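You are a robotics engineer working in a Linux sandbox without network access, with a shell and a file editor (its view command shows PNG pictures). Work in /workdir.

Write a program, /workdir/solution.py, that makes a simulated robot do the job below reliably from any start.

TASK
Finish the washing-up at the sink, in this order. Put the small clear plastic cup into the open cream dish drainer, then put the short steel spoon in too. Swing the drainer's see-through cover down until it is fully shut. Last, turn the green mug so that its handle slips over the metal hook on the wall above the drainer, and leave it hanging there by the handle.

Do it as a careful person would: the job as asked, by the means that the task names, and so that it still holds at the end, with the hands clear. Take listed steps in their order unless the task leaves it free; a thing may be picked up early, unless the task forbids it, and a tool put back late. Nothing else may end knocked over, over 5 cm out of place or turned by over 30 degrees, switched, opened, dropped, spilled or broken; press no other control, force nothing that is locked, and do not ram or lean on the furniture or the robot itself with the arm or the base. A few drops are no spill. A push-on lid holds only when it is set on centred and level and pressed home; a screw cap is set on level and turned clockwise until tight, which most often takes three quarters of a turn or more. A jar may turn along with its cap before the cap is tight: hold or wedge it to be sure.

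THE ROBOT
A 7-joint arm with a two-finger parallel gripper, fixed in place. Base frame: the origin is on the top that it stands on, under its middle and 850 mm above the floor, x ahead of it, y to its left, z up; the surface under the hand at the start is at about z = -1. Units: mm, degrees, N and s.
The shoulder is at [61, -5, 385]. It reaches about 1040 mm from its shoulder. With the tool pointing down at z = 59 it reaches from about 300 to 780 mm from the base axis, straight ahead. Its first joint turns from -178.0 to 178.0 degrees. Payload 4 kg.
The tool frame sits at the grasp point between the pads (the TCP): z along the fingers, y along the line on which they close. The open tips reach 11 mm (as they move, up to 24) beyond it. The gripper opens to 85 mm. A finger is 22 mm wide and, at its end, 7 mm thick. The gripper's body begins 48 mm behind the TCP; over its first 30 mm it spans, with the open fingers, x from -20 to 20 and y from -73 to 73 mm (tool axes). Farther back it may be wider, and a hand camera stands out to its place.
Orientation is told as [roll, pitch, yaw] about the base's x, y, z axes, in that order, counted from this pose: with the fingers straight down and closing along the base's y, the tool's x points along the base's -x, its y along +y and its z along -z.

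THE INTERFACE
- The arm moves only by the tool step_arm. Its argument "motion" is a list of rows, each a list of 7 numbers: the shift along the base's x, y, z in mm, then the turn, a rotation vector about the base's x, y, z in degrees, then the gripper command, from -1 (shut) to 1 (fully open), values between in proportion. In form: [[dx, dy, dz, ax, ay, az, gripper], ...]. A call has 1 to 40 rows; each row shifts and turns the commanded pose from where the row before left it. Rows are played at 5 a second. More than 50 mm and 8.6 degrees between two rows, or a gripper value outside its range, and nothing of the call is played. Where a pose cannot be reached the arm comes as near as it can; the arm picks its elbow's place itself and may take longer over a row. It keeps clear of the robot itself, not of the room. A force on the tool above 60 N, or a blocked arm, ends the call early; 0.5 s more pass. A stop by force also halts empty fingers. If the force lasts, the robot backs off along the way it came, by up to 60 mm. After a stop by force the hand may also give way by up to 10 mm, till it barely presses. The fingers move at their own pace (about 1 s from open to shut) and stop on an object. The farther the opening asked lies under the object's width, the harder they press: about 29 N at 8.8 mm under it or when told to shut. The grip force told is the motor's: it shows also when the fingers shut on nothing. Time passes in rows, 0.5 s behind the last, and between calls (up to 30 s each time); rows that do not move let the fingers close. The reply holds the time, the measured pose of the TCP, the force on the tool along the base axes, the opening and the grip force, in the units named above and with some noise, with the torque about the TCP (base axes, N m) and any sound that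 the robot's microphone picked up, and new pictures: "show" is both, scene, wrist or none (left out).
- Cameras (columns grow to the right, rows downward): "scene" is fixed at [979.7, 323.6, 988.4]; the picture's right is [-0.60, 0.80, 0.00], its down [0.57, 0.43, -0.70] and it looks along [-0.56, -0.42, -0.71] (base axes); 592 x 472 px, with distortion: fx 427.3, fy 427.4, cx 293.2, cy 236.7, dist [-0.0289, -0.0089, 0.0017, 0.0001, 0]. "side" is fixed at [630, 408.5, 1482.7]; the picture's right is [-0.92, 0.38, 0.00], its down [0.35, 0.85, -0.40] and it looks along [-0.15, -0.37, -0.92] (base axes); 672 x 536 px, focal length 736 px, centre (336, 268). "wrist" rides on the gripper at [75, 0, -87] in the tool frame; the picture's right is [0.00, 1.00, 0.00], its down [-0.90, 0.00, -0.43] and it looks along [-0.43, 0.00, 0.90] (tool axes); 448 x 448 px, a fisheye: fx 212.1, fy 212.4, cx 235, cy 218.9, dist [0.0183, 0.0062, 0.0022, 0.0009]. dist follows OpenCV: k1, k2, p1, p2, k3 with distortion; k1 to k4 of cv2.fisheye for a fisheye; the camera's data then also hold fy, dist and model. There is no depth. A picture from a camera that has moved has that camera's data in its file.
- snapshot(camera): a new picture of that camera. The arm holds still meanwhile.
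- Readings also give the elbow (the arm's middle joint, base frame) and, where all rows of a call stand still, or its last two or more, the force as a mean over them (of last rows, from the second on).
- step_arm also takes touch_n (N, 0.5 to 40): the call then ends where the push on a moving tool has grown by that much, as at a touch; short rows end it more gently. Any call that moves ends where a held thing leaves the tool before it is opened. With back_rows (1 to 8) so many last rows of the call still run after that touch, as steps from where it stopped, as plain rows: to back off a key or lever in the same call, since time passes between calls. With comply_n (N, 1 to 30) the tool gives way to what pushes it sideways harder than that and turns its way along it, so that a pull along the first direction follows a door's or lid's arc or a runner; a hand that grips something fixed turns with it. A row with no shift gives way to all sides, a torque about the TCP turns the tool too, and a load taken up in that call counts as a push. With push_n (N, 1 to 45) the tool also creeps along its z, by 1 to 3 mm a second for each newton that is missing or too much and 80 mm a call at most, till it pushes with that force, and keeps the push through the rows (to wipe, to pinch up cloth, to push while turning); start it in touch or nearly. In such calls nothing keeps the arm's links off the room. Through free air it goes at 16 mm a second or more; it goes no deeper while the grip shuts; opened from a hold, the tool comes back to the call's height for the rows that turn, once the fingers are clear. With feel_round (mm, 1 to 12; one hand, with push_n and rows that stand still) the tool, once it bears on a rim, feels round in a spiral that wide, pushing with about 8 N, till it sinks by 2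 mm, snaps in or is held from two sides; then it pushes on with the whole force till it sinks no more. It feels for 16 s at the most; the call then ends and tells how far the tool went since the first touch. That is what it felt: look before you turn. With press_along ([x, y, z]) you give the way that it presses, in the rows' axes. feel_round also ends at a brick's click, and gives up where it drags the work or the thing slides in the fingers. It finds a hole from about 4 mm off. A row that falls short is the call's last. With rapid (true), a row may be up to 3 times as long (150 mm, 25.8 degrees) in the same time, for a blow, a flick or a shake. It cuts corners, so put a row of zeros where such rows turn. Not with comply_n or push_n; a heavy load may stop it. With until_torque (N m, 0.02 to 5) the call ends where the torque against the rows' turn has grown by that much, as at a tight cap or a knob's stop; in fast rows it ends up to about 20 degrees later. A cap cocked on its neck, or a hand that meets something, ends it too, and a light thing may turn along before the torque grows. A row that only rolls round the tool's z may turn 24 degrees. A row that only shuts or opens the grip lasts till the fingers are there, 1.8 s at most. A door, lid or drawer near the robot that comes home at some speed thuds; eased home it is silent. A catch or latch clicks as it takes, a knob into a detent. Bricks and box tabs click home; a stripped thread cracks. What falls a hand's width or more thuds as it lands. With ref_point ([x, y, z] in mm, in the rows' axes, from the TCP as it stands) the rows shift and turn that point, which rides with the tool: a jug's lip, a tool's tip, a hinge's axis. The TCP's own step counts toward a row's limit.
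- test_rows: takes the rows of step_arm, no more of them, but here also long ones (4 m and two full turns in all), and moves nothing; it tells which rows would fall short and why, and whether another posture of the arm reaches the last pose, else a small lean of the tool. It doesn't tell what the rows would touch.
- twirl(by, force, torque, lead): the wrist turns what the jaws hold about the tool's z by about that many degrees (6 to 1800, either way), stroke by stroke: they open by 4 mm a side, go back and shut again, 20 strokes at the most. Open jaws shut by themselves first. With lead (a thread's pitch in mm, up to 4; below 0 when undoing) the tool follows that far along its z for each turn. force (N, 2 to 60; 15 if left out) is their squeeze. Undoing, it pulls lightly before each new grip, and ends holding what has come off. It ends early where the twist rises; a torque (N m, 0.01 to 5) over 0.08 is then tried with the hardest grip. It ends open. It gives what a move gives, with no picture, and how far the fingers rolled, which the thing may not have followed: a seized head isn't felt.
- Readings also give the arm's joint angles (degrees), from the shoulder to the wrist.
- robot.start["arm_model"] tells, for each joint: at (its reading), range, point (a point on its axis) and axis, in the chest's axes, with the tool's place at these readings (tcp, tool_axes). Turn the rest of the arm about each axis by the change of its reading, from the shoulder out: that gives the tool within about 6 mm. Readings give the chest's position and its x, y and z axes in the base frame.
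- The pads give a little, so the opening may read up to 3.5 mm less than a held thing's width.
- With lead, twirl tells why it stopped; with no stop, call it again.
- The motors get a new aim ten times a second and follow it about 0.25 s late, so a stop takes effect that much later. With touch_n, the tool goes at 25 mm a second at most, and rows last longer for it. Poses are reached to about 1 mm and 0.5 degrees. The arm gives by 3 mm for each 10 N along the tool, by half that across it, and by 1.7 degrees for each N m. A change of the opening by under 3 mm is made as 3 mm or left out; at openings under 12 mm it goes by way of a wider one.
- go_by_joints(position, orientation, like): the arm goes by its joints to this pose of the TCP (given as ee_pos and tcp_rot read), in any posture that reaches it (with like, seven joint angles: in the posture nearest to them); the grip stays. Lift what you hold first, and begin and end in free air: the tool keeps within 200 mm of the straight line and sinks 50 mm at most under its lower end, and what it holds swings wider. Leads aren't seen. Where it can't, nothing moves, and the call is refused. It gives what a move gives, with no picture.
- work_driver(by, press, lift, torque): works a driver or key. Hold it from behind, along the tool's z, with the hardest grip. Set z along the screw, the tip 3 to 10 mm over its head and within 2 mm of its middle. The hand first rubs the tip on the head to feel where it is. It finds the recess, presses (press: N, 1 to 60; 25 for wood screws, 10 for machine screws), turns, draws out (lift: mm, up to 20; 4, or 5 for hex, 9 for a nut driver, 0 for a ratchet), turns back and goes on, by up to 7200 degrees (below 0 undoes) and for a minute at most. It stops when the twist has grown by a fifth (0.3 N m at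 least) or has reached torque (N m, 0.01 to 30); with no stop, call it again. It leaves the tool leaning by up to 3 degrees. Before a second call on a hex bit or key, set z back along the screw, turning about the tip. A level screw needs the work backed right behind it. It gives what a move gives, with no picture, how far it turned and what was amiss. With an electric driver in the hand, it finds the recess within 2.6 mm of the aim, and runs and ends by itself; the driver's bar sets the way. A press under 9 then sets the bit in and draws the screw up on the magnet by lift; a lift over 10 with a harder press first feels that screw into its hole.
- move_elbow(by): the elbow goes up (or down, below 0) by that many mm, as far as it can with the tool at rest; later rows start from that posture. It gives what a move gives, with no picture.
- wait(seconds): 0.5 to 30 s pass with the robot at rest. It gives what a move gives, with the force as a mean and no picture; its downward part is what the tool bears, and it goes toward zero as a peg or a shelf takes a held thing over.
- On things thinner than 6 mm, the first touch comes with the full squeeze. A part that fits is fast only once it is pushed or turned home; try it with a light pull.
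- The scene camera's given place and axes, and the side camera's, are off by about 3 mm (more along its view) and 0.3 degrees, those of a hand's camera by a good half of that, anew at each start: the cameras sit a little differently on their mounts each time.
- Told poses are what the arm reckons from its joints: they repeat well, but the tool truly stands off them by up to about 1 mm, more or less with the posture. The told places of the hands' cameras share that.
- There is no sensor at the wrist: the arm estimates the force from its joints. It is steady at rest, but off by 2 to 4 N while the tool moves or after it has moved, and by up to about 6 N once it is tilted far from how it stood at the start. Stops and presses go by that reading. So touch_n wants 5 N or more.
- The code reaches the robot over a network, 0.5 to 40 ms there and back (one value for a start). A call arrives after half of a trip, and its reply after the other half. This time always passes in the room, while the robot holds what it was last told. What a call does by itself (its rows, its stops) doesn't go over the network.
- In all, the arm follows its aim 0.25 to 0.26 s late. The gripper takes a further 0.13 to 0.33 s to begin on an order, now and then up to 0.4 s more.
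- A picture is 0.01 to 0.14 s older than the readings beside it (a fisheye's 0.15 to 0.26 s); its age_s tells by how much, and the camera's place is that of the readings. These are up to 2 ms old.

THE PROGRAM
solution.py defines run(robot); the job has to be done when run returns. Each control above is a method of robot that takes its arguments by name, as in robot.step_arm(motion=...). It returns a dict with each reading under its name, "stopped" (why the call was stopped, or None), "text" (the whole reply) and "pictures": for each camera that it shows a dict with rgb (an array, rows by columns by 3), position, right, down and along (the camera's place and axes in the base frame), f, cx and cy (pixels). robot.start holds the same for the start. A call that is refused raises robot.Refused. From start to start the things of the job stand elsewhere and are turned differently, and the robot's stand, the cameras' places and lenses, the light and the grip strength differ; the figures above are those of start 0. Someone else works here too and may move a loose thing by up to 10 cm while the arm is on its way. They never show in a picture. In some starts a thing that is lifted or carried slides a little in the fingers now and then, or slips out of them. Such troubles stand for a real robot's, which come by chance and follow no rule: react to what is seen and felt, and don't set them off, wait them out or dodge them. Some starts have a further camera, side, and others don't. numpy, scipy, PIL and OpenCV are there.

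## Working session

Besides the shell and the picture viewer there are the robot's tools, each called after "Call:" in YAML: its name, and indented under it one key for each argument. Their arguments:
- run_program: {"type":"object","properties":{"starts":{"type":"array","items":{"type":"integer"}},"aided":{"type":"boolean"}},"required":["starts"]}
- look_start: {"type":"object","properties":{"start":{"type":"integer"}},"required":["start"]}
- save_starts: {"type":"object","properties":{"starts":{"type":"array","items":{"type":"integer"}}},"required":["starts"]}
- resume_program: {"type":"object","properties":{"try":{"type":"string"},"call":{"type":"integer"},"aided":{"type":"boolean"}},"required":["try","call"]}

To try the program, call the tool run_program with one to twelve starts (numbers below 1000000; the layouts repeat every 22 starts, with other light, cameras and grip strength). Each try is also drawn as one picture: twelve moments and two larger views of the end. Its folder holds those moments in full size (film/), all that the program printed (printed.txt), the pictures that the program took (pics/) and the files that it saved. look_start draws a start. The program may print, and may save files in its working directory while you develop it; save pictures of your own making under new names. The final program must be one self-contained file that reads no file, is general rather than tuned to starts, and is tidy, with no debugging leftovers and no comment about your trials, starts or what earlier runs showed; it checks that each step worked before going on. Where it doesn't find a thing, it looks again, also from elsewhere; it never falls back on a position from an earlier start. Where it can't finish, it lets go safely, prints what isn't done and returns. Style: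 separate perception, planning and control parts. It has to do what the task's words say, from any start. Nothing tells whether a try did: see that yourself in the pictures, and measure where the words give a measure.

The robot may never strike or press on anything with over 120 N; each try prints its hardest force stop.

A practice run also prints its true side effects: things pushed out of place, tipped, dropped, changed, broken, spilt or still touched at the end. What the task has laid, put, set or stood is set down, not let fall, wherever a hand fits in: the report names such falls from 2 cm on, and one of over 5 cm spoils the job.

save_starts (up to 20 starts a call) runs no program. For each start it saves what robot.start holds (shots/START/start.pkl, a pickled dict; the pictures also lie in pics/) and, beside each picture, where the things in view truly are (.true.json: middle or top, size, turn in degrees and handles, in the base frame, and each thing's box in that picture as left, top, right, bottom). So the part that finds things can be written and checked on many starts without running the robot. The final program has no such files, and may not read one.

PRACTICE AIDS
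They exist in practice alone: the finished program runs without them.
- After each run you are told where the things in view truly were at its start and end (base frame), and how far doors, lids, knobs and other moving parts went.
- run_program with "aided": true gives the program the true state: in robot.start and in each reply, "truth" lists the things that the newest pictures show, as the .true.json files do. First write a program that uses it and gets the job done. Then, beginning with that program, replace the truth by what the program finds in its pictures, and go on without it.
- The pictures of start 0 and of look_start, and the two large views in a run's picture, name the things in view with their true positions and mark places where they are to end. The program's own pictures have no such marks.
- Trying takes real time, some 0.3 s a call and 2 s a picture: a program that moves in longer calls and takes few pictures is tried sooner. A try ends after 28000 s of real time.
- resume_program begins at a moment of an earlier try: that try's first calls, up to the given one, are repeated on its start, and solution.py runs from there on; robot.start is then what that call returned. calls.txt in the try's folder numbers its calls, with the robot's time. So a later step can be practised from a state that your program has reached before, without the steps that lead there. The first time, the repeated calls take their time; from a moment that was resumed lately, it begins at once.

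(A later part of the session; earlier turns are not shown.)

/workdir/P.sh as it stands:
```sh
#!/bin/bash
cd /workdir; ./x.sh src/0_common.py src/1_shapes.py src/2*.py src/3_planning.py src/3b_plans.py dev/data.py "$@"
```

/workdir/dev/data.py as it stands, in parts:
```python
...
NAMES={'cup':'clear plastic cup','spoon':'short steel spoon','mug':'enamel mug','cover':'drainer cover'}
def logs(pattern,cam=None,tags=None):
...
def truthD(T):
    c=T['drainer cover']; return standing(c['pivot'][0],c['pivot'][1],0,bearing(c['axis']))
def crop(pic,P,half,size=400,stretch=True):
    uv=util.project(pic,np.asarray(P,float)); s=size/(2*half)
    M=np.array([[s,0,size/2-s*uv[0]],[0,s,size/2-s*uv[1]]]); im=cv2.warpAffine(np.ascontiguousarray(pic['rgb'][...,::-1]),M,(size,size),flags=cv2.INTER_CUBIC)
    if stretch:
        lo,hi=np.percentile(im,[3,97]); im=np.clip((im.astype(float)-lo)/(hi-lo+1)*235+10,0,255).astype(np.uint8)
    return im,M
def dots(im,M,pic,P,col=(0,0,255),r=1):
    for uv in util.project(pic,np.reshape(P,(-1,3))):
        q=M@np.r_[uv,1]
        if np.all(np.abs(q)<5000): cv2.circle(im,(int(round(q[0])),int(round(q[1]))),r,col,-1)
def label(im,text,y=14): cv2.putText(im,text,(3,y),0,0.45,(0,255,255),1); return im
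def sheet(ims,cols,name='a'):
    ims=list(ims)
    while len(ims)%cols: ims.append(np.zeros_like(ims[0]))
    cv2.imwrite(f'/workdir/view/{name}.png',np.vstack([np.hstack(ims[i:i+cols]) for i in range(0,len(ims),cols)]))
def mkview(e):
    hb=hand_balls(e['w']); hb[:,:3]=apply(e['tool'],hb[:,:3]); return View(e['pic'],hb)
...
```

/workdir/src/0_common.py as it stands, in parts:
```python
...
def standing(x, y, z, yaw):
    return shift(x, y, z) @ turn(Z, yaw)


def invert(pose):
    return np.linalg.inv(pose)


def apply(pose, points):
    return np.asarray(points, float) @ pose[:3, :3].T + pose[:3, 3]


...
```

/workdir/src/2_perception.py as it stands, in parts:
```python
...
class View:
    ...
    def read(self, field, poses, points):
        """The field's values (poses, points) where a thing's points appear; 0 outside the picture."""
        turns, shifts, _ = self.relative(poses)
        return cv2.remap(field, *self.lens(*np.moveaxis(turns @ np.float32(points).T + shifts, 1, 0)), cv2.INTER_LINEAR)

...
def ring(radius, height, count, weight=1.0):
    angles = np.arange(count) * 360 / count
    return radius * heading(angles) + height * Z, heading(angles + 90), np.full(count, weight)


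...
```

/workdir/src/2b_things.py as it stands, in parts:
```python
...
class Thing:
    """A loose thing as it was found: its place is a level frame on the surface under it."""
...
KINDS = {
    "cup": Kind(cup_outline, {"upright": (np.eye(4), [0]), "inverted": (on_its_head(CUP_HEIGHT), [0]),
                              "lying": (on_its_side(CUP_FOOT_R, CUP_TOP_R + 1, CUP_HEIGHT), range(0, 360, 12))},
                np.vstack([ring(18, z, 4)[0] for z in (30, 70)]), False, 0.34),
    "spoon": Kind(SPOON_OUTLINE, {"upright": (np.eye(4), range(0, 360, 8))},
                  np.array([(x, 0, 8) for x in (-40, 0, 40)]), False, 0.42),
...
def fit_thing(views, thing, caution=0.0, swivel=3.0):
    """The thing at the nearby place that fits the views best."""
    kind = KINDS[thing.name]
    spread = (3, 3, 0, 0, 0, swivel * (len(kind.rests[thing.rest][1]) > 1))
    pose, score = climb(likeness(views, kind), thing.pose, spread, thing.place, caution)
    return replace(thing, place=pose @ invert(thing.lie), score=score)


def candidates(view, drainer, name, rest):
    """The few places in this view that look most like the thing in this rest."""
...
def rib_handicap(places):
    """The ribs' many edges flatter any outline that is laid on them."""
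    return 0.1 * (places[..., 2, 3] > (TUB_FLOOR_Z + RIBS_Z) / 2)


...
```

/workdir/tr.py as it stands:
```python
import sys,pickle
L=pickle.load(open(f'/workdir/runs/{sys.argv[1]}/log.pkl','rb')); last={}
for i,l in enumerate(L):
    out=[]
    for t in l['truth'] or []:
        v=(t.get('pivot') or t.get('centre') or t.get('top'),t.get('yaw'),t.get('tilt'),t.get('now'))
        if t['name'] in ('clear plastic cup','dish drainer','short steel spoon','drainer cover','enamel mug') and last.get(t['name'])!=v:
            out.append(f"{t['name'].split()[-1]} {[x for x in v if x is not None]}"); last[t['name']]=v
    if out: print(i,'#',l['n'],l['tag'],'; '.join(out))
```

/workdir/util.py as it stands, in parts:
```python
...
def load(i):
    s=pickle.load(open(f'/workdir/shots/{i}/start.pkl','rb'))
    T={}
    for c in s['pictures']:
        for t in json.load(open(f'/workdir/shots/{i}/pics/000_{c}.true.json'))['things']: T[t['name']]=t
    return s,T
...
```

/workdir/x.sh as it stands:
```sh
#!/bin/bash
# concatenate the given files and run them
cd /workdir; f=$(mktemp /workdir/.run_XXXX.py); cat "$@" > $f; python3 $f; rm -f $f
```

Call:
run_program:
  starts: [30,31,32,33,34,35,36,37]
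  aided: true

```text
start 30: the program ran to its end; ended at 229 s after 112 calls; force stops 0; side effects: spoon was dropped, not set down; short steel spoon was let fall 12 cm into its place; picture: runs/018_start30/film.png
truly, at the start (base frame, mm): clear plastic cup middle [370.0, 489.0, 44.0], turned 99.0 degrees; dish drainer top [337.0, 141.0, 18.0], turned -45.0 degrees; short steel spoon middle [302.0, 434.0, 7.0], turned 45.0 degrees; drainer cover middle [453.0, 152.0, 421.0], turned to 112.0 degrees (shut 0.0, open 112.0); enamel mug middle [608.0, 378.0, 42.0], turned -21.0 degrees; drainer wall hook top [614.0, 93.0, 486.0], turned -135.0 degrees; covered dish drainer middle [436.0, 170.0, 140.0], turned -45.0 degrees
truly, at the end (base frame, mm): clear plastic cup middle [368.0, 115.0, 49.0], turned 4.0 degrees; dish drainer top [337.0, 141.0, 18.0], turned -45.0 degrees; short steel spoon middle [361.0, 372.0, 7.0], turned 145.0 degrees; drainer cover middle [453.0, 152.0, 421.0], turned to 112.0 degrees (shut 0.0, open 112.0); enamel mug middle [608.0, 378.0, 42.0], turned -21.0 degrees; drainer wall hook top [614.0, 93.0, 486.0], turned -135.0 degrees; covered dish drainer middle [436.0, 170.0, 140.0], turned -45.0 degrees; grey sink rag middle [508.0, 757.0, -20.0], its own corners [[408.0, 687.0, -80.0], [471.0, 627.0, 2.0], [636.0, 797.0, 2.0], [573.0, 852.0, -83.0]], 57% lying open
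truly, parts that move: drainer cover turns from 0 (shut) to 112 (open) degrees: 112 at the start, 112 to 112 on the way, 112 at the end; kitchen tap lever turns from 0 (shut) to 80 (open) degrees: 0 at the start, 0 to 0 on the way, 0 at the end
Mishap: the fingers missed the cup
INJECT cup at [112.5 250.5 229.5]
Mishap: the arm stopped: injected
Mishap: the cup slipped out of the fingers
INJECT spoon at [-17.2 237.1 176.7]
Mishap: the spoon slipped out of the fingers
Mishap: no clear way for the arm was found
Mishap: no clear way for the arm was found
Stopped, as no clear way for the arm was found. Not done: putting the spoon into the drainer, shutting the cov
end t 229.1 drainer [457.8 147.3   0. ] 45.1

start 31: the program ran to its end; ended at 324 s after 157 calls; force stops 0; side effects: spoon on the floor; picture: runs/018_start31/film.png
truly, at the start (base frame, mm): clear plastic cup middle [373.0, 516.0, 44.0], turned 123.0 degrees; dish drainer top [337.0, 141.0, 18.0], turned -45.0 degrees; short steel spoon middle [302.0, 434.0, 7.0], turned 45.0 degrees; drainer cover middle [453.0, 152.0, 421.0], turned to 112.0 degrees (shut 0.0, open 112.0); enamel mug middle [580.0, 397.0, 42.0], turned -35.0 degrees; drainer wall hook top [614.0, 93.0, 486.0], turned -135.0 degrees; covered dish drainer middle [436.0, 170.0, 140.0], turned -45.0 degrees
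truly, at the end (base frame, mm): clear plastic cup middle [368.0, 104.0, 58.0], turned -148.0 degrees; dish drainer top [337.0, 141.0, 18.0], turned -45.0 degrees; short steel spoon middle [-9.0, 392.0, -846.0], turned 105.0 degrees; drainer cover middle [453.0, 152.0, 421.0], turned to 112.0 degrees (shut 0.0, open 112.0); enamel mug middle [580.0, 397.0, 42.0], turned -35.0 degrees; drainer wall hook top [614.0, 93.0, 486.0], turned -135.0 degrees; covered dish drainer middle [436.0, 170.0, 140.0], turned -45.0 degrees
truly, parts that move: drainer cover turns from 0 (shut) to 112 (open) degrees: 112 at the start, 112 to 112 on the way, 112 at the end; kitchen tap lever turns from 0 (shut) to 80 (open) degrees: 0 at the start, 0 to 0 on the way, 0 at the end
INJECT cup at [-68.2 137.6 229. ]
Mishap: the cup slipped out of the fingers
INJECT spoon at [  0.4 249.6 176.7]
Mishap: the spoon slipped out of the fingers
Mishap: the spoon was not found
Mishap: the spoon was not found
Stopped, as the spoon was not found. Not done: putting the spoon into the drainer, shutting the cover, hanging
end t 324.2 drainer [457.3 145.9   0. ] 44.7

start 32: the program ran to its end; ended at 283 s after 142 calls; force stops 0; side effects: none; picture: runs/018_start32/film.png
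truly, at the start (base frame, mm): clear plastic cup middle [384.0, 490.0, 44.0], turned -133.0 degrees; dish drainer top [337.0, 141.0, 18.0], turned -45.0 degrees; short steel spoon middle [302.0, 434.0, 7.0], turned 45.0 degrees; drainer cover middle [453.0, 152.0, 421.0], turned to 112.0 degrees (shut 0.0, open 112.0); enamel mug middle [589.0, 380.0, 42.0], turned -56.0 degrees; drainer wall hook top [614.0, 93.0, 486.0], turned -135.0 degrees; covered dish drainer middle [436.0, 170.0, 140.0], turned -45.0 degrees
truly, at the end (base frame, mm): clear plastic cup middle [354.0, 106.0, 58.0], turned -139.0 degrees; dish drainer top [335.0, 144.0, 18.0], turned -45.0 degrees; short steel spoon middle [305.0, 173.0, 21.0], turned -20.0 degrees; drainer cover middle [364.0, 242.0, 221.0], turned to -0.0 degrees (shut 0.0, open 112.0); enamel mug middle [600.0, 101.0, 443.0], turned -6.0 degrees; drainer wall hook top [614.0, 93.0, 486.0], turned -135.0 degrees
truly, parts that move: drainer cover turns from 0 (shut) to 112 (open) degrees: 112 at the start, -0 to 112 on the way, -0 at the end; kitchen tap lever turns from 0 (shut) to 80 (open) degrees: 0 at the start, 0 to 0 on the way, 0 at the end
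INJECT cup at [-71.9 109.9 228.9]
Mishap: the cup slipped out of the fingers
INJECT spoon at [ 92.5 320.6 176. ]
Mishap: the spoon slipped out of the fingers
Done: cup and spoon are in the drainer, its cover is shut and the mug hangs on the hook.
end t 283.1 drainer [455.7 149.3   0. ] 44.9

start 33: the program ran to its end; ended at 267 s after 131 calls; force stops 0; side effects: spoon was dropped, not set down; short steel spoon was let fall 12 cm into its place; picture: runs/018_start33/film.png
truly, at the start (base frame, mm): clear plastic cup middle [387.0, 609.0, 44.0], turned 46.0 degrees; dish drainer top [337.0, 212.0, 18.0], turned -45.0 degrees; short steel spoon middle [302.0, 504.0, 7.0], turned 45.0 degrees; drainer cover middle [453.0, 223.0, 421.0], turned to 112.0 degrees (shut 0.0, open 112.0); enamel mug middle [558.0, 499.0, 42.0], turned 126.0 degrees; drainer wall hook top [614.0, 164.0, 486.0], turned -135.0 degrees
truly, at the end (base frame, mm): clear plastic cup middle [354.0, 174.0, 58.0], turned 25.0 degrees; dish drainer top [336.0, 213.0, 18.0], turned -45.0 degrees; short steel spoon middle [315.0, 291.0, 21.0], turned -31.0 degrees; drainer cover middle [365.0, 311.0, 221.0], turned to -0.0 degrees (shut 0.0, open 112.0); enamel mug middle [600.0, 171.0, 442.0], turned -1.0 degrees; drainer wall hook top [614.0, 164.0, 486.0], turned -135.0 degrees
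truly, parts that move: drainer cover turns from 0 (shut) to 112 (open) degrees: 112 at the start, -0 to 112 on the way, -0 at the end; kitchen tap lever turns from 0 (shut) to 80 (open) degrees: 0 at the start, 0 to 0 on the way, 0 at the end
INJECT cup at [-70.  139.7 229.9]
Mishap: the cup slipped out of the fingers
INJECT spoon at [-69.1 177.9 175.5]
Mishap: the spoon slipped out of the fingers
Mishap: no clear way for the arm was found
Mishap: no clear way for the arm was found
The spoon went into the drainer, but may not have been set down properly: no clear way for the arm was found
Done: cup and spoon are in the drainer, its cover is shut and the mug hangs on the hook.
end t 267.2 drainer [456.9 219.2   0. ] 45.0

start 34: the program ran to its end; ended at 374 s after 179 calls; force stops 0; side effects: spoon on the floor; clear cup was dropped, not set down; clear plastic cup was let fall 10 cm into its place; picture: runs/018_start34/film.png
truly, at the start (base frame, mm): clear plastic cup middle [510.0, 494.0, 44.0], turned 120.0 degrees; dish drainer top [372.0, 106.0, 18.0], turned -45.0 degrees; short steel spoon middle [337.0, 398.0, 7.0], turned 45.0 degrees; drainer cover middle [488.0, 117.0, 421.0], turned to 112.0 degrees (shut 0.0, open 112.0); enamel mug middle [633.0, 329.0, 42.0], turned -45.0 degrees; drainer wall hook top [649.0, 58.0, 486.0], turned -135.0 degrees; covered dish drainer middle [471.0, 134.0, 140.0], turned -45.0 degrees
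truly, at the end (base frame, mm): clear plastic cup middle [388.0, 53.0, 58.0], turned 44.0 degrees; dish drainer top [376.0, 95.0, 18.0], turned -44.0 degrees; short steel spoon middle [-59.0, 464.0, -844.0], turned 66.0 degrees; drainer cover middle [491.0, 109.0, 421.0], turned to 111.7 degrees (shut 0.0, open 112.0); enamel mug middle [633.0, 329.0, 42.0], turned -45.0 degrees; drainer wall hook top [649.0, 58.0, 486.0], turned -135.0 degrees; covered dish drainer middle [474.0, 125.0, 140.0], turned -44.0 degrees
truly, parts that move: drainer cover turns from 0 (shut) to 112 (open) degrees: 112 at the start, 111.7 to 112 on the way, 111.7 at the end; kitchen tap lever turns from 0 (shut) to 80 (open) degrees: 0 at the start, 0 to 0 on the way, 0 at the end
INJECT cup at [-75.4  82.4 228.9]
Mishap: the cup slipped out of the fingers
INJECT spoon at [  6.1 253.6 176.1]
Mishap: the spoon slipped out of the fingers
Mishap: the spoon was not found
Mishap: the spoon was not found
Stopped, as the spoon was not found. Not done: putting the spoon into the drainer, shutting the cover, hanging
end t 374.2 drainer [495.9 102.5   0. ] 46.0

start 35: the program ran to its end; ended at 49 s after 23 calls; force stops 0; side effects: none; picture: runs/018_start35/film.png
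truly, at the start (base frame, mm): clear plastic cup middle [354.0, 534.0, 44.0], turned -54.0 degrees; dish drainer top [301.0, 177.0, 18.0], turned -45.0 degrees; short steel spoon middle [266.0, 469.0, 7.0], turned 45.0 degrees; drainer cover middle [418.0, 188.0, 421.0], turned to 112.0 degrees (shut 0.0, open 112.0); enamel mug middle [543.0, 431.0, 42.0], turned -56.0 degrees; drainer wall hook top [578.0, 129.0, 486.0], turned -135.0 degrees; covered dish drainer middle [400.0, 205.0, 140.0], turned -45.0 degrees
truly, at the end (base frame, mm): clear plastic cup middle [354.0, 534.0, 44.0], turned -54.0 degrees; dish drainer top [301.0, 177.0, 18.0], turned -45.0 degrees; short steel spoon middle [266.0, 469.0, 7.0], turned 45.0 degrees; drainer cover middle [418.0, 188.0, 421.0], turned to 112.0 degrees (shut 0.0, open 112.0); enamel mug middle [543.0, 431.0, 42.0], turned -56.0 degrees; drainer wall hook top [578.0, 129.0, 486.0], turned -135.0 degrees; covered dish drainer middle [400.0, 205.0, 140.0], turned -45.0 degrees; kitchen tap lever middle [795.0, 388.0, 53.0], turned to 0.0 degrees (shut 0.0, open 80.0); grey sink rag middle [473.0, 792.0, -20.0], its own corners [[372.0, 722.0, -80.0], [435.0, 662.0, 2.0], [600.0, 832.0, 2.0], [538.0, 887.0, -83.0]], 57% lying open
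truly, parts that move: drainer cover turns from 0 (shut) to 112 (open) degrees: 112 at the start, 112 to 112 on the way, 112 at the end; kitchen tap lever turns from 0 (shut) to 80 (open) degrees: 0 at the start, 0 to 0 on the way, 0 at the end
Mishap: no clear way for the arm was found
Mishap: no clear way for the arm was found
Stopped, as no clear way for the arm was found. Not done: putting the cup into the drainer, putting the spoon 
end t 48.9 drainer [420.8 183.4   0. ] 45.0

start 36: the program ran to its end; ended at 298 s after 148 calls; force stops 0; side effects: none; picture: runs/018_start36/film.png
truly, at the start (base frame, mm): clear plastic cup middle [380.0, 540.0, 44.0], turned -8.0 degrees; dish drainer top [301.0, 177.0, 18.0], turned -45.0 degrees; short steel spoon middle [266.0, 469.0, 7.0], turned 45.0 degrees; drainer cover middle [418.0, 188.0, 421.0], turned to 112.0 degrees (shut 0.0, open 112.0); enamel mug middle [562.0, 399.0, 42.0], turned -45.0 degrees; drainer wall hook top [578.0, 129.0, 486.0], turned -135.0 degrees
truly, at the end (base frame, mm): clear plastic cup middle [325.0, 136.0, 58.0], turned 14.0 degrees; dish drainer top [301.0, 178.0, 18.0], turned -45.0 degrees; short steel spoon middle [271.0, 208.0, 21.0], turned -20.0 degrees; drainer cover middle [330.0, 276.0, 221.0], turned to -0.0 degrees (shut 0.0, open 112.0); enamel mug middle [564.0, 135.0, 443.0], turned -1.0 degrees; drainer wall hook top [578.0, 129.0, 486.0], turned -135.0 degrees
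truly, parts that move: drainer cover turns from 0 (shut) to 112 (open) degrees: 112 at the start, -0 to 112 on the way, -0 at the end; kitchen tap lever turns from 0 (shut) to 80 (open) degrees: 0 at the start, 0 to 0 on the way, 0 at the end
INJECT cup at [ 80.7 260.6 228.4]
Mishap: the arm stopped: injected
INJECT spoon at [-39.5 221.3 176.2]
Mishap: the spoon slipped out of the fingers
Done: cup and spoon are in the drainer, its cover is shut and the mug hangs on the hook.
end t 298.2 drainer [420.8 183.2   0. ] 44.7

start 37: the program ran to its end; ended at 337 s after 172 calls; force stops 0; side effects: drainer was pushed out of place; picture: runs/018_start37/film.png
truly, at the start (base frame, mm): clear plastic cup middle [455.0, 474.0, 44.0], turned -66.0 degrees; dish drainer top [372.0, 106.0, 18.0], turned -45.0 degrees; short steel spoon middle [337.0, 398.0, 7.0], turned 45.0 degrees; drainer cover middle [488.0, 117.0, 421.0], turned to 112.0 degrees (shut 0.0, open 112.0); enamel mug middle [643.0, 362.0, 42.0], turned 140.0 degrees; drainer wall hook top [649.0, 58.0, 486.0], turned -135.0 degrees; covered dish drainer middle [471.0, 134.0, 140.0], turned -45.0 degrees
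truly, at the end (base frame, mm): clear plastic cup middle [283.0, 122.0, 58.0], turned 3.0 degrees; short steel spoon middle [242.0, 216.0, 23.0], turned 87.0 degrees; drainer cover middle [327.0, 259.0, 221.0], turned to -0.0 degrees (shut 0.0, open 112.0); enamel mug middle [635.0, 65.0, 443.0], turned -1.0 degrees; drainer wall hook top [649.0, 58.0, 486.0], turned -135.0 degrees
truly, parts that move: drainer cover turns from 0 (shut) to 112 (open) degrees: 112 at the start, -0 to 112 on the way, -0 at the end; kitchen tap lever turns from 0 (shut) to 80 (open) degrees: 0 at the start, 0 to 0 on the way, 0 at the end
INJECT cup at [-64.9 163.7 229.1]
Mishap: the cup slipped out of the fingers
INJECT spoon at [ 92.5 313.8 176.9]
Mishap: the spoon slipped out of the fingers
Done: cup and spoon are in the drainer, its cover is shut and the mug hangs on the hook.
end t 336.8 drainer [395.5 147.8   0. ] 31.6
```

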